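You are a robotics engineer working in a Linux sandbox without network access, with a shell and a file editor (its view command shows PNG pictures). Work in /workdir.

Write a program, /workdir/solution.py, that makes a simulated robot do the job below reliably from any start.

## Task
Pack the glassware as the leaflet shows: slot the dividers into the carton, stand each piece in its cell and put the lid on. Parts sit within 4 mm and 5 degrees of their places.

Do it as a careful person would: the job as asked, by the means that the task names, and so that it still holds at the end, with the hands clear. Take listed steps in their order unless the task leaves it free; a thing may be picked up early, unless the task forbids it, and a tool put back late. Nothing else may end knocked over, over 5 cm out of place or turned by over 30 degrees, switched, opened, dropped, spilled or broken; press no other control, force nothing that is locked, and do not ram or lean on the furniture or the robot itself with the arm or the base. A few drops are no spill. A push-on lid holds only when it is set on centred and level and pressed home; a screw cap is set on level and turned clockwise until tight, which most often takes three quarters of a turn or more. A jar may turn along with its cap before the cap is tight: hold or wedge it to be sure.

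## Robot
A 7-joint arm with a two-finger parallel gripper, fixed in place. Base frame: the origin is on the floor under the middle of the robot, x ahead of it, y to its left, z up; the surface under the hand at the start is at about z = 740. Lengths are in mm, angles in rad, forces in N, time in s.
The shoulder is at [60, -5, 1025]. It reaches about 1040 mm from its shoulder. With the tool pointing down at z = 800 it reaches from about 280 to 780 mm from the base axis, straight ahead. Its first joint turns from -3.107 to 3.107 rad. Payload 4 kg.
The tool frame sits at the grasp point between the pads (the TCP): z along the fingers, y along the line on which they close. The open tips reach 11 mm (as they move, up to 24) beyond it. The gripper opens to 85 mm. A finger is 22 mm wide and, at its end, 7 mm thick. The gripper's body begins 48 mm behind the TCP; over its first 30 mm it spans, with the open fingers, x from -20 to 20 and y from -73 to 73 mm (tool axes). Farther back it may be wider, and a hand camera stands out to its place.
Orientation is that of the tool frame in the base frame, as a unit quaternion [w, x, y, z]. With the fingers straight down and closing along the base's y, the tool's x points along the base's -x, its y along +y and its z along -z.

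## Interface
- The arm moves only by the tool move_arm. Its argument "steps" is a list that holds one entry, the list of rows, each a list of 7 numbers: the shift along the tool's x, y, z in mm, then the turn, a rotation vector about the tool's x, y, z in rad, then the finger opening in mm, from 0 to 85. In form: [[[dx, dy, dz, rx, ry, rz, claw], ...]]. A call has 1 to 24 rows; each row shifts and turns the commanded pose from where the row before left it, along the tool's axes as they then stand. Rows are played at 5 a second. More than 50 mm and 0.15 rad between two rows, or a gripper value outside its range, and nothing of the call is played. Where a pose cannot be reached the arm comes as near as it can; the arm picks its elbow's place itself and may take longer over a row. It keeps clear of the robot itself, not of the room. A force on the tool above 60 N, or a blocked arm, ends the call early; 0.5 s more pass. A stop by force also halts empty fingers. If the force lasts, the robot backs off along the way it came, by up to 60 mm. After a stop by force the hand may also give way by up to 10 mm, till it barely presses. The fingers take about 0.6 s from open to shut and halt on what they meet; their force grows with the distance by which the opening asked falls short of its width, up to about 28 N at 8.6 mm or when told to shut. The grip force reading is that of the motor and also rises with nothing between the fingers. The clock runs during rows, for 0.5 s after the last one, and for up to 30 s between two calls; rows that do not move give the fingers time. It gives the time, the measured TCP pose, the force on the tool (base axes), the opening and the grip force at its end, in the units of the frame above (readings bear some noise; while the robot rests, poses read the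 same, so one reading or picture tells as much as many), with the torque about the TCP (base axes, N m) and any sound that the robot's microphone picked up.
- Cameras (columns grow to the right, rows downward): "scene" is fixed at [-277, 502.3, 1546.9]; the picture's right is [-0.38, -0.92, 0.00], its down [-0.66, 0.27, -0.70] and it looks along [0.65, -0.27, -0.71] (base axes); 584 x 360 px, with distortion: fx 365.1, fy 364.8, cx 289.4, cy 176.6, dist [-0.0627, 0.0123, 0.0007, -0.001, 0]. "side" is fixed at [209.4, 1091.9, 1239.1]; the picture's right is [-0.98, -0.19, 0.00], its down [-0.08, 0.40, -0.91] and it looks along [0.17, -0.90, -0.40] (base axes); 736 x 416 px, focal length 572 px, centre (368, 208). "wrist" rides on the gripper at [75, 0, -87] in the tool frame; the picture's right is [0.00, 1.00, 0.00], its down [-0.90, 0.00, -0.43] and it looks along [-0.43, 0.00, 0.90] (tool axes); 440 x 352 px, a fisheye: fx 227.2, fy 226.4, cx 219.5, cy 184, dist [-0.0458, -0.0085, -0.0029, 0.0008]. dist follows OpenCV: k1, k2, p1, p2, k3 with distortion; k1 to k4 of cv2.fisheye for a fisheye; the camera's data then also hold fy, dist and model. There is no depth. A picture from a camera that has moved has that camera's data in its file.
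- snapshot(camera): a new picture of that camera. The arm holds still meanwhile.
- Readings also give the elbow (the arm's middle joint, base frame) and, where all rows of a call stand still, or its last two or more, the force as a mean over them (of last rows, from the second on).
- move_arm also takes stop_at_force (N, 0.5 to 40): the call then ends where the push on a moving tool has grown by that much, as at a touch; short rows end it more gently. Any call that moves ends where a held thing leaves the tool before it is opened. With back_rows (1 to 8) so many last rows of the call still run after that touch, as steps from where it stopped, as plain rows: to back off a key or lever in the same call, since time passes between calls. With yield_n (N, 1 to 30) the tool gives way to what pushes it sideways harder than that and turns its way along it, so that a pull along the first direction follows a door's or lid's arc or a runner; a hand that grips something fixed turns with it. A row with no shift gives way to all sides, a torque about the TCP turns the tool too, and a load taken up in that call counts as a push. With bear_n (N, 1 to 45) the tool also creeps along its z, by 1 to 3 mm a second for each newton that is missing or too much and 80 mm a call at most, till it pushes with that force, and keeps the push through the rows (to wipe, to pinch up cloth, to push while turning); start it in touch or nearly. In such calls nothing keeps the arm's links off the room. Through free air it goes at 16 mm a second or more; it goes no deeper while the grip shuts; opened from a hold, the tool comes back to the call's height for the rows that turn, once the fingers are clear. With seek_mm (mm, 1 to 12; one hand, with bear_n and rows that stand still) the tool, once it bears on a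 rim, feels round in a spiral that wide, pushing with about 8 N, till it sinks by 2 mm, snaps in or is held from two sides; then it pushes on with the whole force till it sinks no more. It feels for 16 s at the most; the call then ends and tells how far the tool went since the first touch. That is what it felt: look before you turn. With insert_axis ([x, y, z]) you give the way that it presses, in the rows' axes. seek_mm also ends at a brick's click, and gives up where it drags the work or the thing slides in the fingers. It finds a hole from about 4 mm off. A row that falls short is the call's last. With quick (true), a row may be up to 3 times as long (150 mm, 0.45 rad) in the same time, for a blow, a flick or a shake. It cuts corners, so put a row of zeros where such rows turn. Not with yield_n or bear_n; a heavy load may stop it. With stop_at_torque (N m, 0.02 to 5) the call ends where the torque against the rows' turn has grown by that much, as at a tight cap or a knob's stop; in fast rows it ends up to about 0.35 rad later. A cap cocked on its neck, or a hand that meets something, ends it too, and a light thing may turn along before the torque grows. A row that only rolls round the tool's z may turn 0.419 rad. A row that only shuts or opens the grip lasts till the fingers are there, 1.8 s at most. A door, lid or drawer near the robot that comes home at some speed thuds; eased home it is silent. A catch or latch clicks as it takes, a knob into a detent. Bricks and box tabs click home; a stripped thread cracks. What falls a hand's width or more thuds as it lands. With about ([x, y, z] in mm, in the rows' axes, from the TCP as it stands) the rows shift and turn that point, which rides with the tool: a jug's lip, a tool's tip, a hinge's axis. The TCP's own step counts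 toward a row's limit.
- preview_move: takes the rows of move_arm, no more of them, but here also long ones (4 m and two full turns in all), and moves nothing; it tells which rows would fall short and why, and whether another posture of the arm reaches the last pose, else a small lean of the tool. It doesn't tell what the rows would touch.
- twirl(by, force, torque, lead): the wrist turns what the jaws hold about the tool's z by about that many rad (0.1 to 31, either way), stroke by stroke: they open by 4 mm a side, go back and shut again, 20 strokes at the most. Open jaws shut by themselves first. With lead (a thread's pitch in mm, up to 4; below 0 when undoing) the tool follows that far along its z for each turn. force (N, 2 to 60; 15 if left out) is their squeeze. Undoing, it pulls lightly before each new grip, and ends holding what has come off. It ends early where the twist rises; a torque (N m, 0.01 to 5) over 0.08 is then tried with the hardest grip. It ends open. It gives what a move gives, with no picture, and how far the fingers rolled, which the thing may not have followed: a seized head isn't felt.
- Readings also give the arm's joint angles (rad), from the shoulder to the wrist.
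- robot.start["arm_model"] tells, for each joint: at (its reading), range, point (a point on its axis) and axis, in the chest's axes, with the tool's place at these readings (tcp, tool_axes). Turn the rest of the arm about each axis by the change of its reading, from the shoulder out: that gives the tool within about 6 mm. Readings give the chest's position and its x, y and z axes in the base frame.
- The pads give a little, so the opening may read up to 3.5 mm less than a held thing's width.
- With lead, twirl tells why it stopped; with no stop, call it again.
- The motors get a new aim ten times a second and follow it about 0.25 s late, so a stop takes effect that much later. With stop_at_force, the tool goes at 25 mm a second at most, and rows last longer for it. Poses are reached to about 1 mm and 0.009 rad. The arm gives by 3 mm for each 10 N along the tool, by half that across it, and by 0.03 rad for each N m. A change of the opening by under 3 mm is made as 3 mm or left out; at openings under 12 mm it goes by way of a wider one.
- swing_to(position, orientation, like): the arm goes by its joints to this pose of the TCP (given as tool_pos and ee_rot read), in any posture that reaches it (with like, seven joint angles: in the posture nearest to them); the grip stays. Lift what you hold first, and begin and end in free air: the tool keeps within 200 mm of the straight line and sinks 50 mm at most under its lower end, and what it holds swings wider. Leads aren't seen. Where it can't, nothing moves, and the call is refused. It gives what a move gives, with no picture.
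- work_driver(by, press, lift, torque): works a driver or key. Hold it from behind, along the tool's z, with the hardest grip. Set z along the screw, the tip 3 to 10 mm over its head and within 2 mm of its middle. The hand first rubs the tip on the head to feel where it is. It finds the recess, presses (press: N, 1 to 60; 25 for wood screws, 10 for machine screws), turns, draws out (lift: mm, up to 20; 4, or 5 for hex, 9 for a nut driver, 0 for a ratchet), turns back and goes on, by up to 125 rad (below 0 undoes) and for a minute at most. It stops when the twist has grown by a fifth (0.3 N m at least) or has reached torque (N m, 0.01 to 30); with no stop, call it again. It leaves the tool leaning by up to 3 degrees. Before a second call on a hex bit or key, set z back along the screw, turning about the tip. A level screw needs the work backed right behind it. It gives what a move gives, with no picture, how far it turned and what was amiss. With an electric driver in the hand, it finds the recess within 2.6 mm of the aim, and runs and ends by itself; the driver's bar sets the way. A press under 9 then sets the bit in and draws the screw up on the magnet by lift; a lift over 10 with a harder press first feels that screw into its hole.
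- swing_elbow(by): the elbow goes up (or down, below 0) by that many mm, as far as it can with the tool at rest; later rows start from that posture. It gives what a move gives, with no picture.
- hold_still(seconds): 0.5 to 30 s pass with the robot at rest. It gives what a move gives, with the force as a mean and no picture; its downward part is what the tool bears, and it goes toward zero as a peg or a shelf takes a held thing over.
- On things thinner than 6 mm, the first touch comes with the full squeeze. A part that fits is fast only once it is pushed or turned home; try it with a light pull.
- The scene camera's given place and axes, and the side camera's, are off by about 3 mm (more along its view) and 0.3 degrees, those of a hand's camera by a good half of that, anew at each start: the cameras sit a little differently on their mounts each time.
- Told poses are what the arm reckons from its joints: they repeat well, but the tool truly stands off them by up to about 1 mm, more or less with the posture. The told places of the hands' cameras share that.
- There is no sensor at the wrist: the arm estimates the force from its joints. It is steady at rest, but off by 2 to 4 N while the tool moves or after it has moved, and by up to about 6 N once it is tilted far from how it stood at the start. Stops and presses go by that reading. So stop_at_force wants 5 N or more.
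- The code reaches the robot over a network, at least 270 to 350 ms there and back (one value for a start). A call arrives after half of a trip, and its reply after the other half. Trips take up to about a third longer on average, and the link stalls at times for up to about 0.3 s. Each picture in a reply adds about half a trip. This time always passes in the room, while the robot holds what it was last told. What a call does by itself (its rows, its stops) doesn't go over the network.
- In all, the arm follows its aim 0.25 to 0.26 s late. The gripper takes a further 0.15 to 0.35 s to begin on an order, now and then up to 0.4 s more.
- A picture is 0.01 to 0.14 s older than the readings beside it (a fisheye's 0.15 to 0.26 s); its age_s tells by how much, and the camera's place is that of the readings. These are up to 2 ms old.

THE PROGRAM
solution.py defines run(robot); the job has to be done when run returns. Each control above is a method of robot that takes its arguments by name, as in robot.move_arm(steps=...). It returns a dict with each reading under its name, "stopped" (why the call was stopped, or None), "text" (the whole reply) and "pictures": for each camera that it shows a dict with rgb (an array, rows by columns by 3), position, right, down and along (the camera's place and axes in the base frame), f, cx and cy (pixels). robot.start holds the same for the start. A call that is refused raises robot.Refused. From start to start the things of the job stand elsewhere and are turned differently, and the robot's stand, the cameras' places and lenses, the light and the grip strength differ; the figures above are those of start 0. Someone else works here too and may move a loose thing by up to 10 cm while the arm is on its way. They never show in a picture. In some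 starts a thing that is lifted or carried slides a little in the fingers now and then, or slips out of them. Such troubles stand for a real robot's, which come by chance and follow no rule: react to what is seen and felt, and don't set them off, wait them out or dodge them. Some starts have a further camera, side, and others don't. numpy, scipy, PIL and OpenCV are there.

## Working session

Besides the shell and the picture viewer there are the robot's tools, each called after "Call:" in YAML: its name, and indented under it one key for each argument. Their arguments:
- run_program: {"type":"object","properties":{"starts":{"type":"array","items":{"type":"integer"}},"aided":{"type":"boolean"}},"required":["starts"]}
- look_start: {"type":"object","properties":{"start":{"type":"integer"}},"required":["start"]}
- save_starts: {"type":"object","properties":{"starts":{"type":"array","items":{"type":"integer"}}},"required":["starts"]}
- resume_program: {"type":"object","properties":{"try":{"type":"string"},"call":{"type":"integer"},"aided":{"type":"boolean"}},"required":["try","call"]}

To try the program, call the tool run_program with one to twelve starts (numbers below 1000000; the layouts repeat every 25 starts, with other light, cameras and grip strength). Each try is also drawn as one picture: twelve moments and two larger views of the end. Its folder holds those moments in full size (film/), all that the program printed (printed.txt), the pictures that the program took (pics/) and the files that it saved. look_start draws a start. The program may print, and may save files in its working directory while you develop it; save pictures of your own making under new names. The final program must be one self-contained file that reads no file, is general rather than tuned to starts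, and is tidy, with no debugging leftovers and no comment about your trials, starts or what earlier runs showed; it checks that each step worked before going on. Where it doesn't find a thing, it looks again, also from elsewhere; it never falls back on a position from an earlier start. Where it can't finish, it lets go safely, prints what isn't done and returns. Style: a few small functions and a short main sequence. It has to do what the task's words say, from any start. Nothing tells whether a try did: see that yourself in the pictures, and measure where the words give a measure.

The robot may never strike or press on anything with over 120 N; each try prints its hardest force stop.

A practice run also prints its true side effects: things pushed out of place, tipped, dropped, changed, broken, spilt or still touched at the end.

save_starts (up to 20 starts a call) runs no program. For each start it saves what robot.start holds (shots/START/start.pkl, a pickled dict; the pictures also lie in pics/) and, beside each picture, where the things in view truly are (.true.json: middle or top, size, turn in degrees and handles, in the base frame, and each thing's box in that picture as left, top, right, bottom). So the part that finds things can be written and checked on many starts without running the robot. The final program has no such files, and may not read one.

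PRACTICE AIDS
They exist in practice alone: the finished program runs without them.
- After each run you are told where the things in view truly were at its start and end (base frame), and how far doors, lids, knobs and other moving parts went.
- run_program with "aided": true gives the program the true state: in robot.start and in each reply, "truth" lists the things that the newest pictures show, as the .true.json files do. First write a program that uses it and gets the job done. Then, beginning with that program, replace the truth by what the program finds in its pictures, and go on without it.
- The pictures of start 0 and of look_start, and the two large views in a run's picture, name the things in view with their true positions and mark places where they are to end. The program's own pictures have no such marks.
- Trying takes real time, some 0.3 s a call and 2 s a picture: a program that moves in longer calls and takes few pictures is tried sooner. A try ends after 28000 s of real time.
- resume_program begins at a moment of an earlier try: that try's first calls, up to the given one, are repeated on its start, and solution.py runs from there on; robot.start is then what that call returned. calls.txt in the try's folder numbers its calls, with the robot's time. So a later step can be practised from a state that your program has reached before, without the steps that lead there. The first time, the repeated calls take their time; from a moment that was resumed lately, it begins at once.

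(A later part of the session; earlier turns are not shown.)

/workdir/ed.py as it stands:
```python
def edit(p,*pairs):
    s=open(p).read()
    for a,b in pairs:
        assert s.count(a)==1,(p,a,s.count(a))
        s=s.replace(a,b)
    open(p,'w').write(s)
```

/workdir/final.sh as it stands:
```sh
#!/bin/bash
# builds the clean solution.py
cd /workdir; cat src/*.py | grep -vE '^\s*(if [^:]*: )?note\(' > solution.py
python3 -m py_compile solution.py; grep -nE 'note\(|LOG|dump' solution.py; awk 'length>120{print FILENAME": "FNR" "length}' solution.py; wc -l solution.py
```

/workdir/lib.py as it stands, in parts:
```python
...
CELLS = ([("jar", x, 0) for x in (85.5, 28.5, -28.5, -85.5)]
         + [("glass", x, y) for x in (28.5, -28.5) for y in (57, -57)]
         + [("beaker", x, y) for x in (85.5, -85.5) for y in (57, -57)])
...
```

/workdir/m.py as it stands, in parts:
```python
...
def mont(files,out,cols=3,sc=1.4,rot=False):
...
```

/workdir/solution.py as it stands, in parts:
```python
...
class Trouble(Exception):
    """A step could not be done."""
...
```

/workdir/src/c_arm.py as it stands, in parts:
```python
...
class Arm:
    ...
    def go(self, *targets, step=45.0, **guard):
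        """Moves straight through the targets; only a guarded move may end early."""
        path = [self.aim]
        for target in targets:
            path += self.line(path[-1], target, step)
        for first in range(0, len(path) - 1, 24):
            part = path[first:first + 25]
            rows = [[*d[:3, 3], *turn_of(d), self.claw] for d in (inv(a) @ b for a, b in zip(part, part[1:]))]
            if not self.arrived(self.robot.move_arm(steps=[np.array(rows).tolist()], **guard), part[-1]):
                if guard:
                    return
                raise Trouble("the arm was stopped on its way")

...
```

```bash
cd /workdir && python3 - <<'E'
from ed import edit
edit('src/c_arm.py',
("""raise Trouble("the arm was stopped on its way")""","""raise Trouble(f"a move ended early ({self.state['stopped'] or 'it fell short'})")"""))
E
./final.sh; python3 - <<'E'
import ast,re,collections
src=open('/workdir/solution.py').read(); t=ast.parse(src)
loads=collections.Counter(n.id for n in ast.walk(t) if isinstance(n,ast.Name) and isinstance(n.ctx,ast.Load))
attrs=collections.Counter(n.attr for n in ast.walk(t) if isinstance(n,ast.Attribute) and isinstance(n.ctx,ast.Load))
for n in ast.walk(t):
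    if isinstance(n,(ast.FunctionDef,ast.ClassDef)) and not loads[n.name] and not attrs[n.name]: print('unused def',n.name)
for n in t.body:
    if isinstance(n,ast.Assign):
        for x in ast.walk(n):
            if isinstance(x,ast.Name) and isinstance(x.ctx,ast.Store) and not loads[x.id]: print('unused const',x.id)
for f in ast.walk(t):
    if isinstance(f,ast.FunctionDef):
        L={n.id for n in ast.walk(f) if isinstance(n,ast.Name) and isinstance(n.ctx,ast.Load)}
        S={n.id for n in ast.walk(f) if isinstance(n,ast.Name) and isinstance(n.ctx,ast.Store)}|{a.arg for a in f.args.args}
        if S-L-{'_','self'}: print(f.name,'unused',S-L-{'_','self'})
print(sorted([(f.end_lineno-f.lineno+1,f.name) for f in ast.walk(t) if isinstance(f,ast.FunctionDef)])[-8:])
print([l for l in src.split('\n') if re.search(r'open\(|truth|aided|pickle|print\(|start \d|trial|earlier run',l)])
E
sed -n '/^def run/,$p' solution.py
```

```text
1189 solution.py
unused def run
unused def __init__
unused def __init__
unused def __init__
[(19, 'match'), (19, 'posture'), (21, 'rest_pose'), (22, 'fit_edges'), (22, 'pack_piece'), (23, 'insert_strip'), (27, 'move_piece'), (30, 'put_lid')]
['            print(f"Stopped because {trouble}. Not done:", ", ".join(left[0] for left in steps[done:]))', '    print("The glassware is packed and the lid is on.")']
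def run(robot):
    bench = Bench(Arm(robot))
    steps = [("finding the carton", locate_kit),
             *((f"divider {k + 1}", place_divider, k) for k in range(len(SLOTS))),
             ("finding the pieces", survey),
             *((f"{cell[0]} {k % 4 + 1}", pack_piece, *cell) for k, cell in enumerate(CELLS)),
             ("checking the cells", check_cells),
             ("the lid", put_lid)]
    for done, (_, step, *args) in enumerate(steps):
        try:
            attempt(bench, step, *args)
        except (Trouble, robot.Refused) as trouble:
            print(f"Stopped because {trouble}. Not done:", ", ".join(left[0] for left in steps[done:]))
            return
    print("The glassware is packed and the lid is on.")
```

View /workdir/runs/022_start5006/film.png

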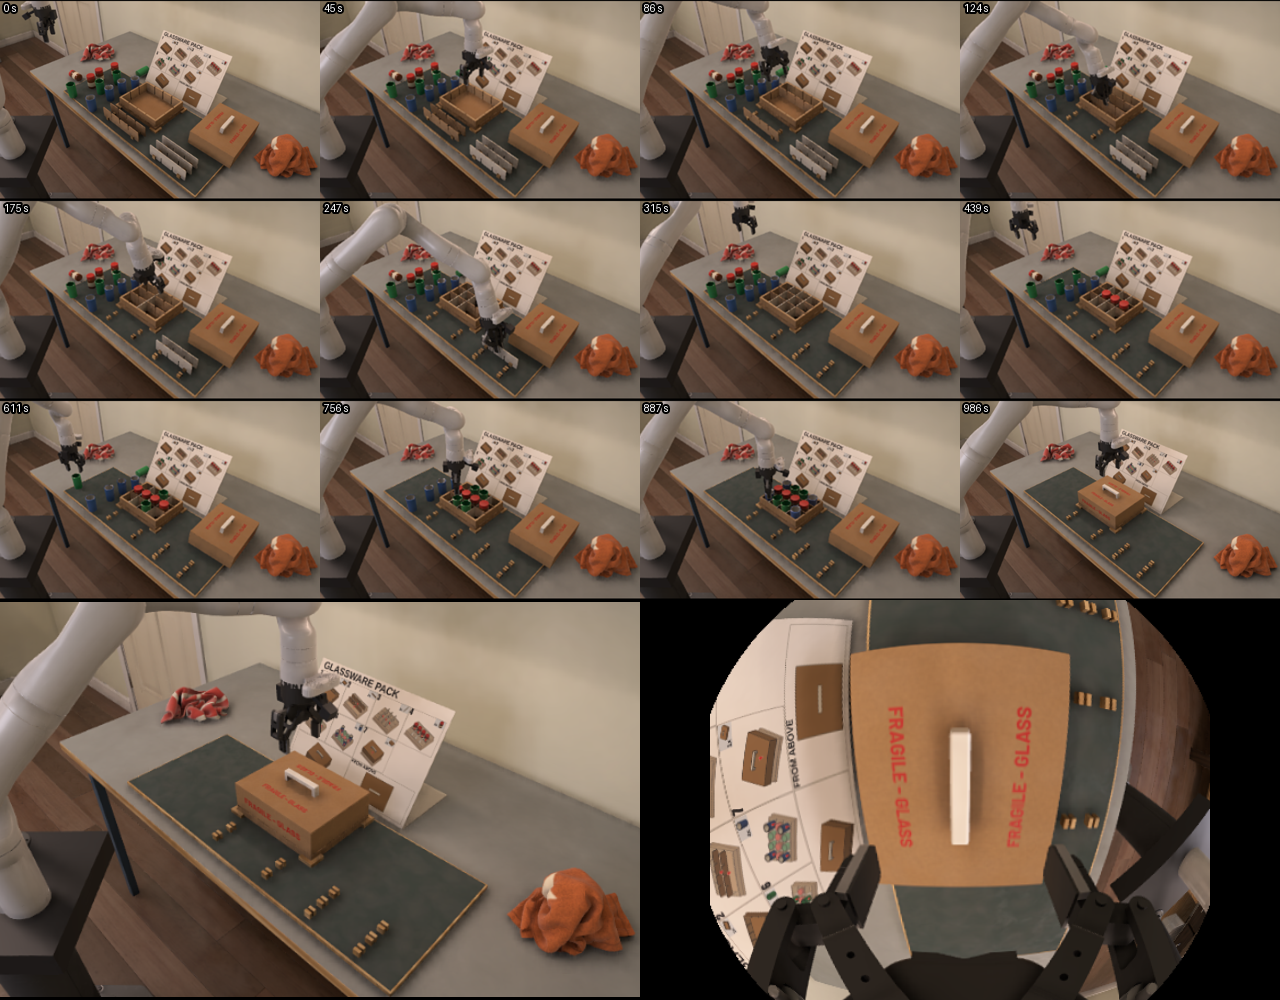

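Call:
run_program:
  starts: [6000,6002,6004,6005,6007,6010,6011,6013,6015,6016,6019,6021]

```text
start 6000: the program ran to its end; ended at 778 s after 391 calls; force stops 0; side effects: none; picture: runs/023_start6000/film.png
truly, at the start (base frame, mm): long divider strip middle [389.0, 148.0, 782.0], turned -45.0 degrees; long divider strip middle [417.0, 177.0, 782.0], turned -45.0 degrees; short divider strip middle [583.0, -60.0, 782.0], turned -45.0 degrees; short divider strip middle [608.0, -35.0, 782.0], turned -45.0 degrees; short divider strip middle [633.0, -11.0, 782.0], turned -45.0 degrees; small beaker middle [262.0, 297.0, 792.0], turned -45.0 degrees; small beaker middle [318.0, 354.0, 792.0], turned -45.0 degrees; small beaker middle [375.0, 410.0, 792.0], turned -45.0 degrees; small beaker middle [431.0, 467.0, 792.0], turned -45.0 degrees; cordial glass middle [93.0, 454.0, 792.0], turned 172.0 degrees; cordial glass middle [262.0, 410.0, 792.0], turned -45.0 degrees; cordial glass middle [318.0, 467.0, 792.0], turned -45.0 degrees; cordial glass middle [375.0, 523.0, 792.0], turned -45.0 degrees; spice jar middle [148.0, 410.0, 792.0], turned -45.0 degrees; spice jar middle [205.0, 467.0, 792.0], turned -45.0 degrees; spice jar middle [255.0, 535.0, 792.0], turned -86.0 degrees
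truly, at the end (base frame, mm): long divider strip middle [502.0, 263.0, 786.0], turned -45.0 degrees; long divider strip middle [543.0, 304.0, 786.0], turned -45.0 degrees; short divider strip middle [522.0, 283.0, 786.0], turned 45.0 degrees; short divider strip middle [482.0, 324.0, 786.0], turned 45.0 degrees; short divider strip middle [563.0, 244.0, 786.0], turned 45.0 degrees; small beaker middle [422.0, 303.0, 796.0], turned -105.0 degrees; small beaker middle [502.0, 384.0, 796.0], turned -105.0 degrees; small beaker middle [624.0, 263.0, 796.0], turned -105.0 degrees; small beaker middle [543.0, 183.0, 796.0], turned -90.0 degrees; cordial glass middle [462.0, 263.0, 796.0], turned 82.0 degrees; cordial glass middle [502.0, 223.0, 796.0], turned -135.0 degrees; cordial glass middle [542.0, 344.0, 796.0], turned -123.0 degrees; cordial glass middle [583.0, 304.0, 796.0], turned -135.0 degrees; spice jar middle [461.0, 344.0, 796.0], turned -150.0 degrees; spice jar middle [541.0, 264.0, 796.0], turned -135.0 degrees; spice jar middle [502.0, 304.0, 796.0], turned -161.0 degrees
The glassware is packed and the lid is on.

start 6002: the program ran to its end; ended at 862 s after 437 calls; force stops 0; side effects: none; picture: runs/023_start6002/film.png
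truly, at the start (base frame, mm): long divider strip middle [495.0, 184.0, 782.0], turned -45.0 degrees; long divider strip middle [523.0, 212.0, 782.0], turned -45.0 degrees; short divider strip middle [689.0, -25.0, 782.0], turned -45.0 degrees; short divider strip middle [714.0, 0.0, 782.0], turned -45.0 degrees; short divider strip middle [739.0, 25.0, 782.0], turned -45.0 degrees; small beaker middle [362.0, 298.0, 792.0], turned 80.0 degrees; small beaker middle [412.0, 393.0, 792.0], turned 121.0 degrees; small beaker middle [481.0, 445.0, 792.0], turned -45.0 degrees; small beaker middle [552.0, 495.0, 792.0], turned -99.0 degrees; cordial glass middle [243.0, 450.0, 792.0], turned 137.0 degrees; cordial glass middle [368.0, 445.0, 792.0], turned -45.0 degrees; cordial glass middle [429.0, 485.0, 792.0], turned -152.0 degrees; cordial glass middle [512.0, 583.0, 792.0], turned 49.0 degrees; spice jar middle [226.0, 530.0, 792.0], turned -104.0 degrees; spice jar middle [311.0, 502.0, 792.0], turned -45.0 degrees; spice jar middle [342.0, 588.0, 792.0], turned -5.0 degrees
truly, at the end (base frame, mm): long divider strip middle [610.0, 298.0, 786.0], turned -45.0 degrees; long divider strip middle [651.0, 339.0, 786.0], turned -45.0 degrees; short divider strip middle [631.0, 319.0, 786.0], turned 45.0 degrees; short divider strip middle [590.0, 359.0, 786.0], turned 45.0 degrees; short divider strip middle [671.0, 279.0, 786.0], turned 45.0 degrees; small beaker middle [530.0, 339.0, 796.0], turned 36.0 degrees; small beaker middle [611.0, 420.0, 796.0], turned 77.0 degrees; small beaker middle [650.0, 218.0, 796.0], turned -90.0 degrees; small beaker middle [731.0, 299.0, 796.0], turned -133.0 degrees; cordial glass middle [570.0, 298.0, 796.0], turned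 65.0 degrees; cordial glass middle [649.0, 379.0, 796.0], turned -135.0 degrees; cordial glass middle [691.0, 339.0, 796.0], turned -158.0 degrees; cordial glass middle [610.0, 259.0, 796.0], turned 3.0 degrees; spice jar middle [570.0, 379.0, 796.0], turned -179.0 degrees; spice jar middle [651.0, 298.0, 796.0], turned -135.0 degrees; spice jar middle [609.0, 339.0, 796.0], turned -65.0 degrees
The glassware is packed and the lid is on.

start 6004: the program ran to its end; ended at 882 s after 436 calls; force stops 0; side effects: none; picture: runs/023_start6004/film.png
truly, at the start (base frame, mm): long divider strip middle [424.0, 113.0, 782.0], turned -45.0 degrees; long divider strip middle [453.0, 141.0, 782.0], turned -45.0 degrees; short divider strip middle [619.0, -95.0, 782.0], turned -45.0 degrees; short divider strip middle [643.0, -71.0, 782.0], turned -45.0 degrees; short divider strip middle [668.0, -46.0, 782.0], turned -45.0 degrees; small beaker middle [285.0, 217.0, 792.0], turned -145.0 degrees; small beaker middle [365.0, 310.0, 792.0], turned 101.0 degrees; small beaker middle [410.0, 375.0, 792.0], turned -45.0 degrees; small beaker middle [467.0, 431.0, 792.0], turned -45.0 degrees; cordial glass middle [180.0, 387.0, 792.0], turned 40.0 degrees; cordial glass middle [297.0, 375.0, 792.0], turned -45.0 degrees; cordial glass middle [354.0, 431.0, 792.0], turned -45.0 degrees; cordial glass middle [293.0, 513.0, 792.0], turned 19.0 degrees; spice jar middle [66.0, 476.0, 762.0], turned 46.0 degrees; spice jar middle [243.0, 465.0, 792.0], turned 53.0 degrees; spice jar middle [449.0, 628.0, 762.0], turned 135.0 degrees
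truly, at the end (base frame, mm): long divider strip middle [539.0, 227.0, 786.0], turned -45.0 degrees; long divider strip middle [579.0, 268.0, 786.0], turned -45.0 degrees; short divider strip middle [559.0, 248.0, 786.0], turned 45.0 degrees; short divider strip middle [518.0, 288.0, 786.0], turned 45.0 degrees; short divider strip middle [599.0, 208.0, 786.0], turned 45.0 degrees; small beaker middle [459.0, 267.0, 796.0], turned 171.0 degrees; small beaker middle [580.0, 147.0, 796.0], turned 56.0 degrees; small beaker middle [660.0, 229.0, 796.0], turned -90.0 degrees; small beaker middle [538.0, 349.0, 796.0], turned -90.0 degrees; cordial glass middle [498.0, 228.0, 796.0], turned -35.0 degrees; cordial glass middle [540.0, 188.0, 796.0], turned -105.0 degrees; cordial glass middle [619.0, 268.0, 796.0], turned -134.0 degrees; cordial glass middle [578.0, 309.0, 796.0], turned -40.0 degrees; spice jar middle [497.0, 308.0, 796.0], turned 80.0 degrees; spice jar middle [579.0, 228.0, 796.0], turned -21.0 degrees; spice jar middle [538.0, 268.0, 796.0], turned -91.0 degrees
The glassware is packed and the lid is on.

start 6005: the program ran to its end; ended at 795 s after 393 calls; force stops 0; side effects: none; picture: runs/023_start6005/film.png
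truly, at the start (base frame, mm): long divider strip middle [460.0, 148.0, 782.0], turned -45.0 degrees; long divider strip middle [488.0, 177.0, 782.0], turned -45.0 degrees; short divider strip middle [654.0, -60.0, 782.0], turned -45.0 degrees; short divider strip middle [679.0, -35.0, 782.0], turned -45.0 degrees; short divider strip middle [704.0, -11.0, 782.0], turned -45.0 degrees; small beaker middle [332.0, 297.0, 792.0], turned -45.0 degrees; small beaker middle [389.0, 354.0, 792.0], turned -45.0 degrees; small beaker middle [473.0, 402.0, 792.0], turned -47.0 degrees; small beaker middle [502.0, 467.0, 792.0], turned -45.0 degrees; cordial glass middle [287.0, 346.0, 792.0], turned -59.0 degrees; cordial glass middle [332.0, 410.0, 792.0], turned -45.0 degrees; cordial glass middle [390.0, 485.0, 792.0], turned -15.0 degrees; cordial glass middle [445.0, 523.0, 792.0], turned -45.0 degrees; spice jar middle [155.0, 424.0, 792.0], turned 136.0 degrees; spice jar middle [289.0, 469.0, 792.0], turned -157.0 degrees; spice jar middle [332.0, 523.0, 792.0], turned -45.0 degrees
truly, at the end (base frame, mm): long divider strip middle [574.0, 264.0, 786.0], turned -45.0 degrees; long divider strip middle [614.0, 305.0, 786.0], turned -45.0 degrees; short divider strip middle [594.0, 285.0, 786.0], turned 45.0 degrees; short divider strip middle [554.0, 325.0, 786.0], turned 45.0 degrees; short divider strip middle [635.0, 244.0, 786.0], turned 45.0 degrees; small beaker middle [493.0, 304.0, 796.0], turned -90.0 degrees; small beaker middle [575.0, 385.0, 796.0], turned -90.0 degrees; small beaker middle [695.0, 264.0, 796.0], turned -137.0 degrees; small beaker middle [615.0, 183.0, 796.0], turned -90.0 degrees; cordial glass middle [533.0, 264.0, 796.0],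 turned -164.0 degrees; cordial glass middle [614.0, 344.0, 796.0], turned -135.0 degrees; cordial glass middle [574.0, 224.0, 796.0], turned -75.0 degrees; cordial glass middle [655.0, 304.0, 796.0], turned -45.0 degrees; spice jar middle [533.0, 344.0, 796.0], turned 61.0 degrees; spice jar middle [613.0, 264.0, 796.0], turned 113.0 degrees; spice jar middle [654.0, 223.0, 796.0], turned -60.0 degrees
The glassware is packed and the lid is on.

start 6007: the program ran to its end; ended at 966 s after 469 calls; force stops 0; side effects: none; picture: runs/023_start6007/film.png
truly, at the start (base frame, mm): long divider strip middle [330.0, -220.0, 782.0], turned -90.0 degrees; long divider strip middle [370.0, -220.0, 782.0], turned -90.0 degrees; short divider strip middle [320.0, -505.0, 782.0], turned -90.0 degrees; short divider strip middle [355.0, -505.0, 782.0], turned -90.0 degrees; short divider strip middle [390.0, -505.0, 782.0], turned -90.0 degrees; small beaker middle [345.0, -25.0, 792.0], turned -90.0 degrees; small beaker middle [407.0, -28.0, 792.0], turned 169.0 degrees; small beaker middle [505.0, -25.0, 792.0], turned -90.0 degrees; small beaker middle [585.0, -25.0, 792.0], turned -90.0 degrees; cordial glass middle [339.0, 217.0, 792.0], turned 9.0 degrees; cordial glass middle [425.0, 55.0, 792.0], turned -90.0 degrees; cordial glass middle [539.0, 57.0, 792.0], turned 69.0 degrees; cordial glass middle [719.0, 58.0, 762.0], turned 89.0 degrees; spice jar middle [351.0, 100.0, 792.0], turned 96.0 degrees; spice jar middle [425.0, 135.0, 792.0], turned -90.0 degrees; spice jar middle [505.0, 159.0, 792.0], turned 102.0 degrees
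truly, at the end (base frame, mm): long divider strip middle [491.0, -220.0, 786.0], turned -90.0 degrees; long divider strip middle [548.0, -220.0, 786.0], turned -90.0 degrees; short divider strip middle [519.0, -220.0, 786.0], turned 1.0 degrees; short divider strip middle [519.0, -163.0, 786.0], turned 0.0 degrees; short divider strip middle [519.0, -278.0, 786.0], turned 0.0 degrees; small beaker middle [462.0, -135.0, 796.0], turned -129.0 degrees; small beaker middle [576.0, -133.0, 796.0], turned 125.0 degrees; small beaker middle [578.0, -305.0, 796.0], turned -135.0 degrees; small beaker middle [464.0, -306.0, 796.0], turned -134.0 degrees; cordial glass middle [577.0, -191.0, 796.0], turned -80.0 degrees; cordial glass middle [462.0, -249.0, 796.0], turned -165.0 degrees; cordial glass middle [577.0, -248.0, 796.0], turned 9.0 degrees; cordial glass middle [463.0, -192.0, 796.0], turned -180.0 degrees; spice jar middle [520.0, -305.0, 796.0], turned 36.0 degrees; spice jar middle [519.0, -134.0, 796.0], turned 160.0 degrees; spice jar middle [520.0, -247.0, 796.0], turned 42.0 degrees
The glassware is packed and the lid is on.

start 6010: the program ran to its end; ended at 815 s after 392 calls; force stops 0; side effects: none; picture: runs/023_start6010/film.png
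truly, at the start (base frame, mm): long divider strip middle [495.0, 113.0, 782.0], turned -45.0 degrees; long divider strip middle [523.0, 141.0, 782.0], turned -45.0 degrees; short divider strip middle [689.0, -95.0, 782.0], turned -45.0 degrees; short divider strip middle [714.0, -71.0, 782.0], turned -45.0 degrees; short divider strip middle [739.0, -46.0, 782.0], turned -45.0 degrees; small beaker middle [349.0, 263.0, 792.0], turned -32.0 degrees; small beaker middle [424.0, 318.0, 792.0], turned -45.0 degrees; small beaker middle [481.0, 375.0, 792.0], turned -45.0 degrees; small beaker middle [568.0, 428.0, 792.0], turned 77.0 degrees; cordial glass middle [287.0, 502.0, 792.0], turned -67.0 degrees; cordial glass middle [368.0, 375.0, 792.0], turned -45.0 degrees; cordial glass middle [424.0, 431.0, 792.0], turned -45.0 degrees; cordial glass middle [486.0, 501.0, 792.0], turned 126.0 degrees; spice jar middle [241.0, 411.0, 792.0], turned 112.0 degrees; spice jar middle [311.0, 431.0, 792.0], turned -45.0 degrees; spice jar middle [368.0, 488.0, 792.0], turned -45.0 degrees
truly, at the end (base frame, mm): long divider strip middle [610.0, 229.0, 786.0], turned -45.0 degrees; long divider strip middle [650.0, 269.0, 786.0], turned -45.0 degrees; short divider strip middle [629.0, 249.0, 786.0], turned 45.0 degrees; short divider strip middle [590.0, 289.0, 786.0], turned 45.0 degrees; short divider strip middle [670.0, 209.0, 786.0], turned 45.0 degrees; small beaker middle [530.0, 268.0, 796.0], turned -76.0 degrees; small beaker middle [652.0, 148.0, 796.0], turned -90.0 degrees; small beaker middle [731.0, 228.0, 796.0], turned -90.0 degrees; small beaker middle [610.0, 350.0, 796.0], turned 36.0 degrees; cordial glass middle [570.0, 229.0, 796.0], turned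 -127.0 degrees; cordial glass middle [650.0, 310.0, 796.0], turned -135.0 degrees; cordial glass middle [691.0, 269.0, 796.0], turned -135.0 degrees; cordial glass middle [611.0, 188.0, 796.0], turned 81.0 degrees; spice jar middle [567.0, 311.0, 796.0], turned 52.0 degrees; spice jar middle [649.0, 230.0, 796.0], turned -15.0 degrees; spice jar middle [689.0, 190.0, 796.0], turned -60.0 degrees
The glassware is packed and the lid is on.

start 6011: the program ran to its end; ended at 1028 s after 503 calls; force stops 0; side effects: none; picture: runs/023_start6011/film.png
truly, at the start (base frame, mm): long divider strip middle [460.0, 219.0, 782.0], turned -45.0 degrees; long divider strip middle [488.0, 247.0, 782.0], turned -45.0 degrees; short divider strip middle [654.0, 11.0, 782.0], turned -45.0 degrees; short divider strip middle [679.0, 35.0, 782.0], turned -45.0 degrees; short divider strip middle [704.0, 60.0, 782.0], turned -45.0 degrees; small beaker middle [335.0, 389.0, 792.0], turned -43.0 degrees; small beaker middle [389.0, 424.0, 792.0], turned -45.0 degrees; small beaker middle [445.0, 481.0, 792.0], turned -45.0 degrees; small beaker middle [515.0, 537.0, 792.0], turned 83.0 degrees; cordial glass middle [119.0, 609.0, 762.0], turned 50.0 degrees; cordial glass middle [332.0, 481.0, 792.0], turned -45.0 degrees; cordial glass middle [389.0, 537.0, 792.0], turned -45.0 degrees; cordial glass middle [443.0, 613.0, 792.0], turned 105.0 degrees; spice jar middle [153.0, 501.0, 792.0], turned -66.0 degrees; spice jar middle [276.0, 537.0, 792.0], turned -45.0 degrees; spice jar middle [330.0, 612.0, 792.0], turned 132.0 degrees
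truly, at the end (base frame, mm): long divider strip middle [575.0, 334.0, 786.0], turned -45.0 degrees; long divider strip middle [615.0, 374.0, 786.0], turned -45.0 degrees; short divider strip middle [595.0, 354.0, 786.0], turned 45.0 degrees; short divider strip middle [555.0, 395.0, 786.0], turned 45.0 degrees; short divider strip middle [636.0, 313.0, 786.0], turned 45.0 degrees; small beaker middle [495.0, 374.0, 796.0], turned -103.0 degrees; small beaker middle [576.0, 454.0, 796.0], turned -96.0 degrees; small beaker middle [697.0, 334.0, 796.0], turned -90.0 degrees; small beaker middle [616.0, 253.0, 796.0], turned 37.0 degrees; cordial glass middle [535.0, 334.0, 796.0], turned 46.0 degrees; cordial glass middle [575.0, 294.0, 796.0], turned -135.0 degrees; cordial glass middle [656.0, 374.0, 796.0], turned -135.0 degrees; cordial glass middle [616.0, 415.0, 796.0], turned 45.0 degrees; spice jar middle [575.0, 375.0, 796.0], turned -141.0 degrees; spice jar middle [656.0, 294.0, 796.0], turned -135.0 degrees; spice jar middle [615.0, 334.0, 796.0], turned 71.0 degrees
The glassware is packed and the lid is on.

start 6013: the program ran to its end; ended at 955 s after 451 calls; force stops 0; side effects: none; picture: runs/023_start6013/film.png
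truly, at the start (base frame, mm): long divider strip middle [530.0, 7.0, 782.0], turned -45.0 degrees; long divider strip middle [559.0, 35.0, 782.0], turned -45.0 degrees; short divider strip middle [725.0, -202.0, 782.0], turned -45.0 degrees; short divider strip middle [750.0, -177.0, 782.0], turned -45.0 degrees; short divider strip middle [774.0, -152.0, 782.0], turned -45.0 degrees; small beaker middle [420.0, 134.0, 792.0], turned -133.0 degrees; small beaker middle [473.0, 200.0, 792.0], turned -153.0 degrees; small beaker middle [516.0, 269.0, 792.0], turned -45.0 degrees; small beaker middle [573.0, 325.0, 792.0], turned -45.0 degrees; cordial glass middle [231.0, 311.0, 792.0], turned -167.0 degrees; cordial glass middle [411.0, 255.0, 792.0], turned 59.0 degrees; cordial glass middle [460.0, 325.0, 792.0], turned -45.0 degrees; cordial glass middle [539.0, 385.0, 792.0], turned -150.0 degrees; spice jar middle [314.0, 508.0, 762.0], turned -133.0 degrees; spice jar middle [346.0, 325.0, 792.0], turned -45.0 degrees; spice jar middle [411.0, 361.0, 792.0], turned 140.0 degrees
truly, at the end (base frame, mm): long divider strip middle [645.0, 122.0, 786.0], turned -45.0 degrees; long divider strip middle [685.0, 162.0, 786.0], turned -45.0 degrees; short divider strip middle [665.0, 142.0, 786.0], turned 45.0 degrees; short divider strip middle [625.0, 183.0, 786.0], turned 45.0 degrees; short divider strip middle [706.0, 102.0, 786.0], turned 45.0 degrees; small beaker middle [565.0, 162.0, 796.0], turned -147.0 degrees; small beaker middle [687.0, 42.0, 796.0], turned 178.0 degrees; small beaker middle [766.0, 122.0, 796.0], turned -75.0 degrees; small beaker middle [645.0, 242.0, 796.0], turned -75.0 degrees; cordial glass middle [604.0, 122.0, 796.0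], turned 133.0 degrees; cordial glass middle [685.0, 203.0, 796.0], turned 60.0 degrees; cordial glass middle [645.0, 82.0, 796.0], turned -45.0 degrees; cordial glass middle [726.0, 163.0, 796.0], turned 121.0 degrees; spice jar middle [605.0, 203.0, 796.0], turned 99.0 degrees; spice jar middle [684.0, 122.0, 796.0], turned -90.0 degrees; spice jar middle [726.0, 82.0, 796.0], turned 154.0 degrees
The glassware is packed and the lid is on.

start 6015: the program ran to its end; ended at 913 s after 443 calls; force stops 0; side effects: none; picture: runs/023_start6015/film.png
truly, at the start (base frame, mm): long divider strip middle [330.0, -170.0, 782.0], turned -90.0 degrees; long divider strip middle [370.0, -170.0, 782.0], turned -90.0 degrees; short divider strip middle [320.0, -455.0, 782.0], turned -90.0 degrees; short divider strip middle [355.0, -455.0, 782.0], turned -90.0 degrees; short divider strip middle [390.0, -455.0, 782.0], turned -90.0 degrees; small beaker middle [345.0, 25.0, 792.0], turned -90.0 degrees; small beaker middle [431.0, 2.0, 792.0], turned -128.0 degrees; small beaker middle [512.0, 34.0, 792.0], turned 121.0 degrees; small beaker middle [603.0, 36.0, 792.0], turned 171.0 degrees; cordial glass middle [387.0, 336.0, 762.0], turned 177.0 degrees; cordial glass middle [425.0, 105.0, 792.0], turned -90.0 degrees; cordial glass middle [505.0, 105.0, 792.0], turned -90.0 degrees; cordial glass middle [585.0, 105.0, 792.0], turned -90.0 degrees; spice jar middle [452.0, 252.0, 792.0], turned 82.0 degrees; spice jar middle [425.0, 185.0, 792.0], turned -90.0 degrees; spice jar middle [534.0, 199.0, 792.0], turned 53.0 degrees
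truly, at the end (base frame, mm): long divider strip middle [491.0, -170.0, 786.0], turned -90.0 degrees; long divider strip middle [548.0, -170.0, 786.0], turned -90.0 degrees; short divider strip middle [520.0, -170.0, 786.0], turned 0.0 degrees; short divider strip middle [520.0, -113.0, 786.0], turned 0.0 degrees; short divider strip middle [520.0, -227.0, 786.0], turned 0.0 degrees; small beaker middle [464.0, -85.0, 796.0], turned -135.0 degrees; small beaker middle [577.0, -256.0, 796.0], turned -174.0 degrees; small beaker middle [463.0, -256.0, 796.0], turned 76.0 degrees; small beaker middle [578.0, -85.0, 796.0], turned 126.0 degrees; cordial glass middle [463.0, -141.0, 796.0], turned 141.0 degrees; cordial glass middle [577.0, -141.0, 796.0], turned -150.0 degrees; cordial glass middle [576.0, -199.0, 796.0], turned -90.0 degrees; cordial glass middle [463.0, -199.0, 796.0], turned 165.0 degrees; spice jar middle [519.0, -141.0, 796.0], turned 7.0 degrees; spice jar middle [519.0, -255.0, 796.0], turned 180.0 degrees; spice jar middle [519.0, -198.0, 796.0], turned -22.0 degrees
The glassware is packed and the lid is on.

start 6016: the program ran to its end; ended at 1046 s after 478 calls; force stops 0; side effects: none; picture: runs/023_start6016/film.png
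truly, at the start (base frame, mm): long divider strip middle [460.0, 78.0, 782.0], turned -45.0 degrees; long divider strip middle [488.0, 106.0, 782.0], turned -45.0 degrees; short divider strip middle [654.0, -131.0, 782.0], turned -45.0 degrees; short divider strip middle [679.0, -106.0, 782.0], turned -45.0 degrees; short divider strip middle [704.0, -81.0, 782.0], turned -45.0 degrees; small beaker middle [332.0, 186.0, 792.0], turned 108.0 degrees; small beaker middle [389.0, 283.0, 792.0], turned -45.0 degrees; small beaker middle [445.0, 339.0, 792.0], turned -45.0 degrees; small beaker middle [502.0, 396.0, 792.0], turned -45.0 degrees; cordial glass middle [264.0, 475.0, 792.0], turned 154.0 degrees; cordial glass middle [332.0, 339.0, 792.0], turned -45.0 degrees; cordial glass middle [389.0, 396.0, 792.0], turned -45.0 degrees; cordial glass middle [523.0, 546.0, 761.0], turned -43.0 degrees; spice jar middle [129.0, 469.0, 762.0], turned -135.0 degrees; spice jar middle [276.0, 396.0, 792.0], turned -45.0 degrees; spice jar middle [332.0, 453.0, 792.0], turned -45.0 degrees
truly, at the end (base frame, mm): long divider strip middle [574.0, 193.0, 786.0], turned -45.0 degrees; long divider strip middle [615.0, 233.0, 786.0], turned -45.0 degrees; short divider strip middle [594.0, 214.0, 786.0], turned 45.0 degrees; short divider strip middle [554.0, 254.0, 786.0], turned 45.0 degrees; short divider strip middle [635.0, 173.0, 786.0], turned 45.0 degrees; small beaker middle [495.0, 233.0, 796.0], turned 78.0 degrees; small beaker middle [575.0, 313.0, 796.0], turned -90.0 degrees; small beaker middle [696.0, 193.0, 796.0], turned -90.0 degrees; small beaker middle [616.0, 112.0, 796.0], turned -90.0 degrees; cordial glass middle [614.0, 272.0, 796.0],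 turned 94.0 degrees; cordial glass middle [574.0, 152.0, 796.0], turned -135.0 degrees; cordial glass middle [654.0, 233.0, 796.0], turned -135.0 degrees; cordial glass middle [534.0, 192.0, 796.0], turned 48.0 degrees; spice jar middle [532.0, 273.0, 796.0], turned 177.0 degrees; spice jar middle [613.0, 192.0, 796.0], turned -135.0 degrees; spice jar middle [654.0, 152.0, 796.0], turned -45.0 degrees
The glassware is packed and the lid is on.

start 6019: the program ran to its end; ended at 906 s after 437 calls; force stops 0; side effects: none; picture: runs/023_start6019/film.png
truly, at the start (base frame, mm): long divider strip middle [424.0, 113.0, 782.0], turned -45.0 degrees; long divider strip middle [453.0, 141.0, 782.0], turned -45.0 degrees; short divider strip middle [619.0, -95.0, 782.0], turned -45.0 degrees; short divider strip middle [643.0, -71.0, 782.0], turned -45.0 degrees; short divider strip middle [668.0, -46.0, 782.0], turned -45.0 degrees; small beaker middle [274.0, 249.0, 792.0], turned 113.0 degrees; small beaker middle [354.0, 318.0, 792.0], turned -45.0 degrees; small beaker middle [410.0, 375.0, 792.0], turned -45.0 degrees; small beaker middle [481.0, 403.0, 792.0], turned -138.0 degrees; cordial glass middle [104.0, 524.0, 762.0], turned 40.0 degrees; cordial glass middle [297.0, 375.0, 792.0], turned -45.0 degrees; cordial glass middle [343.0, 428.0, 792.0], turned -5.0 degrees; cordial glass middle [430.0, 665.0, 762.0], turned 134.0 degrees; spice jar middle [163.0, 363.0, 792.0], turned 37.0 degrees; spice jar middle [228.0, 435.0, 792.0], turned -176.0 degrees; spice jar middle [297.0, 488.0, 792.0], turned -45.0 degrees
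truly, at the end (base frame, mm): long divider strip middle [539.0, 228.0, 786.0], turned -45.0 degrees; long divider strip middle [579.0, 269.0, 786.0], turned -45.0 degrees; short divider strip middle [559.0, 248.0, 786.0], turned 45.0 degrees; short divider strip middle [519.0, 289.0, 786.0], turned 45.0 degrees; short divider strip middle [600.0, 209.0, 786.0], turned 45.0 degrees; small beaker middle [460.0, 269.0, 796.0], turned 68.0 degrees; small beaker middle [540.0, 351.0, 796.0], turned -90.0 degrees; small beaker middle [579.0, 148.0, 796.0], turned -90.0 degrees; small beaker middle [661.0, 229.0, 796.0], turned -138.0 degrees; cordial glass middle [498.0, 229.0, 796.0], turned -39.0 degrees; cordial glass middle [538.0, 188.0, 796.0], turned -135.0 degrees; cordial glass middle [620.0, 270.0, 796.0], turned -95.0 degrees; cordial glass middle [579.0, 310.0, 796.0], turned -141.0 degrees; spice jar middle [498.0, 309.0, 796.0], turned -38.0 degrees; spice jar middle [538.0, 269.0, 796.0], turned 109.0 degrees; spice jar middle [619.0, 188.0, 796.0], turned -135.0 degrees
The glassware is packed and the lid is on.

start 6021: the program ran to its end; ended at 788 s after 386 calls; force stops 0; side effects: none; picture: runs/023_start6021/film.png
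truly, at the start (base frame, mm): long divider strip middle [330.0, -370.0, 782.0], turned -90.0 degrees; long divider strip middle [370.0, -370.0, 782.0], turned -90.0 degrees; short divider strip middle [320.0, -655.0, 782.0], turned -90.0 degrees; short divider strip middle [355.0, -655.0, 782.0], turned -90.0 degrees; short divider strip middle [390.0, -655.0, 782.0], turned -90.0 degrees; small beaker middle [345.0, -175.0, 792.0], turned -90.0 degrees; small beaker middle [425.0, -175.0, 792.0], turned -90.0 degrees; small beaker middle [505.0, -175.0, 792.0], turned -90.0 degrees; small beaker middle [585.0, -175.0, 792.0], turned -90.0 degrees; cordial glass middle [317.0, -90.0, 792.0], turned -88.0 degrees; cordial glass middle [425.0, -95.0, 792.0], turned -90.0 degrees; cordial glass middle [492.0, -106.0, 792.0], turned 177.0 degrees; cordial glass middle [588.0, -83.0, 792.0], turned 90.0 degrees; spice jar middle [297.0, 68.0, 792.0], turned -171.0 degrees; spice jar middle [427.0, -26.0, 792.0], turned 125.0 degrees; spice jar middle [505.0, -15.0, 792.0], turned -90.0 degrees
truly, at the end (base frame, mm): long divider strip middle [491.0, -371.0, 786.0], turned -90.0 degrees; long divider strip middle [548.0, -371.0, 786.0], turned -90.0 degrees; short divider strip middle [520.0, -371.0, 786.0], turned 0.0 degrees; short divider strip middle [520.0, -314.0, 786.0], turned 0.0 degrees; short divider strip middle [520.0, -428.0, 786.0], turned 0.0 degrees; small beaker middle [464.0, -287.0, 796.0], turned -105.0 degrees; small beaker middle [578.0, -287.0, 796.0], turned -105.0 degrees; small beaker middle [579.0, -458.0, 796.0], turned -120.0 degrees; small beaker middle [464.0, -457.0, 796.0], turned -120.0 degrees; cordial glass middle [463.0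, -344.0, 796.0], turned -119.0 degrees; cordial glass middle [464.0, -401.0, 796.0], turned -90.0 degrees; cordial glass middle [578.0, -401.0, 796.0], turned 177.0 degrees; cordial glass middle [577.0, -344.0, 796.0], turned 61.0 degrees; spice jar middle [520.0, -285.0, 796.0], turned 129.0 degrees; spice jar middle [520.0, -400.0, 796.0], turned 35.0 degrees; spice jar middle [520.0, -457.0, 796.0], turned -135.0 degrees
The glassware is packed and the lid is on.
```

```bash
cd /workdir && cat tr.py; ls runs/023_start6010 runs/023_start6010/film; ls runs/023_start6010/pics | head -5; ls runs/023_start6010/pics | tail -8; head -c 600 runs/023_start6010/calls.txt; cat runs/023_start6010/printed.txt
```

```text
import json,glob,numpy as np
def truth(i):
    out=[]
    for f in glob.glob(f'shots/{i}/pics/*.true.json'):
        for t in json.load(open(f))['things']:
            t.pop('box',None)
            if t not in out: out.append(t)
    return out
if __name__=='__main__':
  for i in range(40):
    T=truth(i)
    L=[t for t in T if t['name'].startswith('long')]
    print('==',i,len(T),L[0]['centre'],L[0]['yaw'],{t['name'] for t in T}-{'long divider strip','short divider strip','small beaker','cordial glass','spice jar'})
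    for t in T:
        if t['tilt'] or abs(t['centre'][2]-(782 if 'strip' in t['name'] else 792))>1: print('    ',t['name'],t['centre'],t['size'],t['yaw'],t['tilt'],{k:v for k,v in t.items() if k not in ('name','centre','size','yaw','tilt')})
runs/023_start6010:
calls.txt
film
film.png
pics
printed.txt
solution.py

runs/023_start6010/film:
00_0s.png
01_34s.png
02_73s.png
03_98s.png
04_128s.png
05_189s.png
06_238s.png
07_351s.png
08_431s.png
09_539s.png
10_740s.png
11_815s.png
000_scene.json
000_scene.png
000_side.json
000_side.png
000_wrist.json
423_wrist.json
423_wrist.png
427_wrist.json
427_wrist.png
432_wrist.json
432_wrist.png
441_wrist.json
441_wrist.png
1 10.1 s swing_to
2 10.5 s snapshot
3 19.1 s swing_to
4 19.5 s snapshot
5 25.6 s swing_to
6 26.0 s snapshot
7 29.4 s swing_to
8 29.8 s snapshot
9 33.8 s swing_to
10 34.1 s snapshot
11 40.2 s swing_to
12 40.5 s snapshot
13 45.0 s swing_to
14 46.3 s move_arm
15 46.6 s snapshot
16 48.3 s move_arm
17 48.7 s snapshot
18 51.7 s move_arm
19 54.2 s move_arm
20 55.7 s move_arm
21 56.1 s snapshot
22 58.6 s move_arm
23 61.2 s move_arm
24 63.0 s move_arm
25 63.4 s snapshot
26 65.4 s move_arm
27 69.0 s move_arm
28 70.3 s move_arm
29 73.4 s move_arm
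30 74.9 s move_arm
31 76.9 s move_arm
32 78.9 s swing_to
3The glassware is packed and the lid is on.
```

```bash
cd /workdir && cat > ends.txt <<'E'
6000 -45 502 263 543 304 522 283 482 324 563 244 | 422 303 502 384 624 263 543 183 | 462 263 502 223 542 344 583 304 | 461 344 541 264 502 304
6002 -45 610 298 651 339 631 319 590 359 671 279 | 530 339 611 420 650 218 731 299 | 570 298 649 379 691 339 610 259 | 570 379 651 298 609 339
6004 -45 539 227 579 268 559 248 518 288 599 208 | 459 267 580 147 660 229 538 349 | 498 228 540 188 619 268 578 309 | 497 308 579 228 538 268
6005 -45 574 264 614 305 594 285 554 325 635 244 | 493 304 575 385 695 264 615 183 | 533 264 614 344 574 224 655 304 | 533 344 613 264 654 223
6007 -90 491 -220 548 -220 519 -220 519 -163 519 -278 | 462 -135 576 -133 578 -305 464 -306 | 577 -191 462 -249 577 -248 463 -192 | 520 -305 519 -134 520 -247
6010 -45 610 229 650 269 629 249 590 289 670 209 | 530 268 652 148 731 228 610 350 | 570 229 650 310 691 269 611 188 | 567 311 649 230 689 190
6011 -45 575 334 615 374 595 354 555 395 636 313 | 495 374 576 454 697 334 616 253 | 535 334 575 294 656 374 616 415 | 575 375 656 294 615 334
6013 -45 645 122 685 162 665 142 625 183 706 102 | 565 162 687 42 766 122 645 242 | 604 122 685 203 645 82 726 163 | 605 203 684 122 726 82
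6015 -90 491 -170 548 -170 520 -170 520 -113 520 -227 | 464 -85 577 -256 463 -256 578 -85 | 463 -141 577 -141 576 -199 463 -199 | 519 -141 519 -255 519 -198
6016 -45 574 193 615 233 594 214 554 254 635 173 | 495 233 575 313 696 193 616 112 | 614 272 574 152 654 233 534 192 | 532 273 613 192 654 152
6019 -45 539 228 579 269 559 248 519 289 600 209 | 460 269 540 351 579 148 661 229 | 498 229 538 188 620 270 579 310 | 498 309 538 269 619 188
6021 -90 491 -371 548 -371 520 -371 520 -314 520 -428 | 464 -287 578 -287 579 -458 464 -457 | 463 -344 464 -401 578 -401 577 -344 | 520 -285 520 -400 520 -457
5006 -45 610 228 651 268 631 249 590 288 671 208 | 530 269 611 349 651 147 731 228 | 651 309 609 189 690 269 569 229 | 569 309 650 229 608 269
5017 -45 610 156 650 196 630 176 590 217 671 137 | 530 197 611 277 732 157 651 76 | 650 237 570 157 691 196 609 117 | 569 237 609 197 689 116
5008 -45 575 263 615 304 595 284 555 324 635 243 | 495 303 575 384 696 263 616 183 | 615 343 575 223 655 304 535 263 | 573 305 614 263 655 223
5012 0 318 493 318 550 318 521 262 522 376 521 | 234 465 234 579 406 578 406 464 | 290 464 348 464 291 578 348 579 | 290 521 347 521 403 521
5020 -45 609 156 649 196 629 177 589 216 670 136 | 531 197 650 76 731 158 610 277 | 568 157 608 115 688 196 648 238 | 568 237 608 197 649 156
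5003 -45 645 191 685 232 665 212 624 252 705 171 | 565 232 644 313 765 193 686 112 | 604 192 644 151 685 272 724 232 | 604 271 642 231 724 151
5009 -45 505 263 545 303 525 284 484 323 565 243 | 424 303 504 383 626 263 544 182 | 464 263 544 343 504 221 586 303 | 463 343 504 303 584 223
5014 -45 610 228 650 268 630 248 590 288 671 208 | 530 269 610 349 731 229 652 148 | 569 228 609 188 650 309 690 269 | 569 308 649 228 690 189
5018 -90 492 -221 549 -221 520 -221 520 -164 521 -278 | 464 -136 463 -307 578 -307 578 -136 | 464 -192 464 -250 577 -248 578 -192 | 520 -192 519 -306 520 -249
5022 -45 574 264 614 304 595 284 554 324 635 244 | 494 304 616 183 697 263 575 385 | 615 344 575 223 656 304 534 264 | 533 343 573 304 655 224
5024 -90 493 -221 550 -221 522 -221 521 -164 521 -278 | 464 -136 578 -136 578 -306 464 -306 | 464 -193 463 -250 577 -250 577 -192 | 519 -135 520 -248 519 -306
E
cat > t70.py <<'E'
import numpy as np,sys
from lib import CELLS
E={'beaker':[],'glass':[],'jar':[]}
for l in open('ends.txt'):
    P=[np.array(p.split(),float) for p in l.split('|')]; n,yaw=P[0][:2]; S=P[0][2:].reshape(-1,2); c=S.mean(0)
    a=np.radians(yaw); R=np.array([[np.cos(a),-np.sin(a)],[np.sin(a),np.cos(a)]]); w=0
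    for k,p in zip(E,P[1:]):
        for q in (p.reshape(-1,2)-c)@R:
            e=min((q-(x,y) for kk,x,y in CELLS if kk==k),key=np.linalg.norm); E[k].append(e); w=max(w,np.linalg.norm(e))
    print(int(n),round(w,1),end='; ')
for k,e in E.items():
    e=np.array(e); print('\n',k,len(e),e.mean(0).round(2),e.std(0).round(2),np.linalg.norm(e,axis=1).max().round(1),end='')
E
python3 t70.py; python3 - <<'E'
import glob,cv2,numpy as np,sys
sys.path.insert(0,'/workdir'); import m
ims=[];ims2=[]
for d in sorted(glob.glob('/workdir/runs/023_*')):
    f=cv2.imread(d+'/film.png')[600:]
    im=cv2.resize(f,(640,200),interpolation=cv2.INTER_AREA); cv2.putText(im,d[-4:],(3,14),0,.5,(0,255,255),1); ims.append(im)
m.mont(ims,'/workdir/v/a.png',2,1)
E
```

```text
6000 1.6; 6002 1.8; 6004 1.5; 6005 1.4; 6007 1.9; 6010 2.8; 6011 1.2; 6013 1.7; 6015 1.3; 6016 2.1; 6019 1.9; 6021 2.7; 5006 2.5; 5017 1.7; 5008 2.2; 5012 2.1; 5020 2.6; 5003 2.8; 5009 1.9; 5014 1.8; 5018 1.6; 5022 2.0; 5024 2.5; 
 beaker 92 [0.43 0.43] [0.73 0.73] 2.7
 glass 92 [-0.06 -0.1 ] [0.78 0.67] 1.9
 jar 69 [-0.63 -0.6 ] [0.67 0.74] 2.8
```

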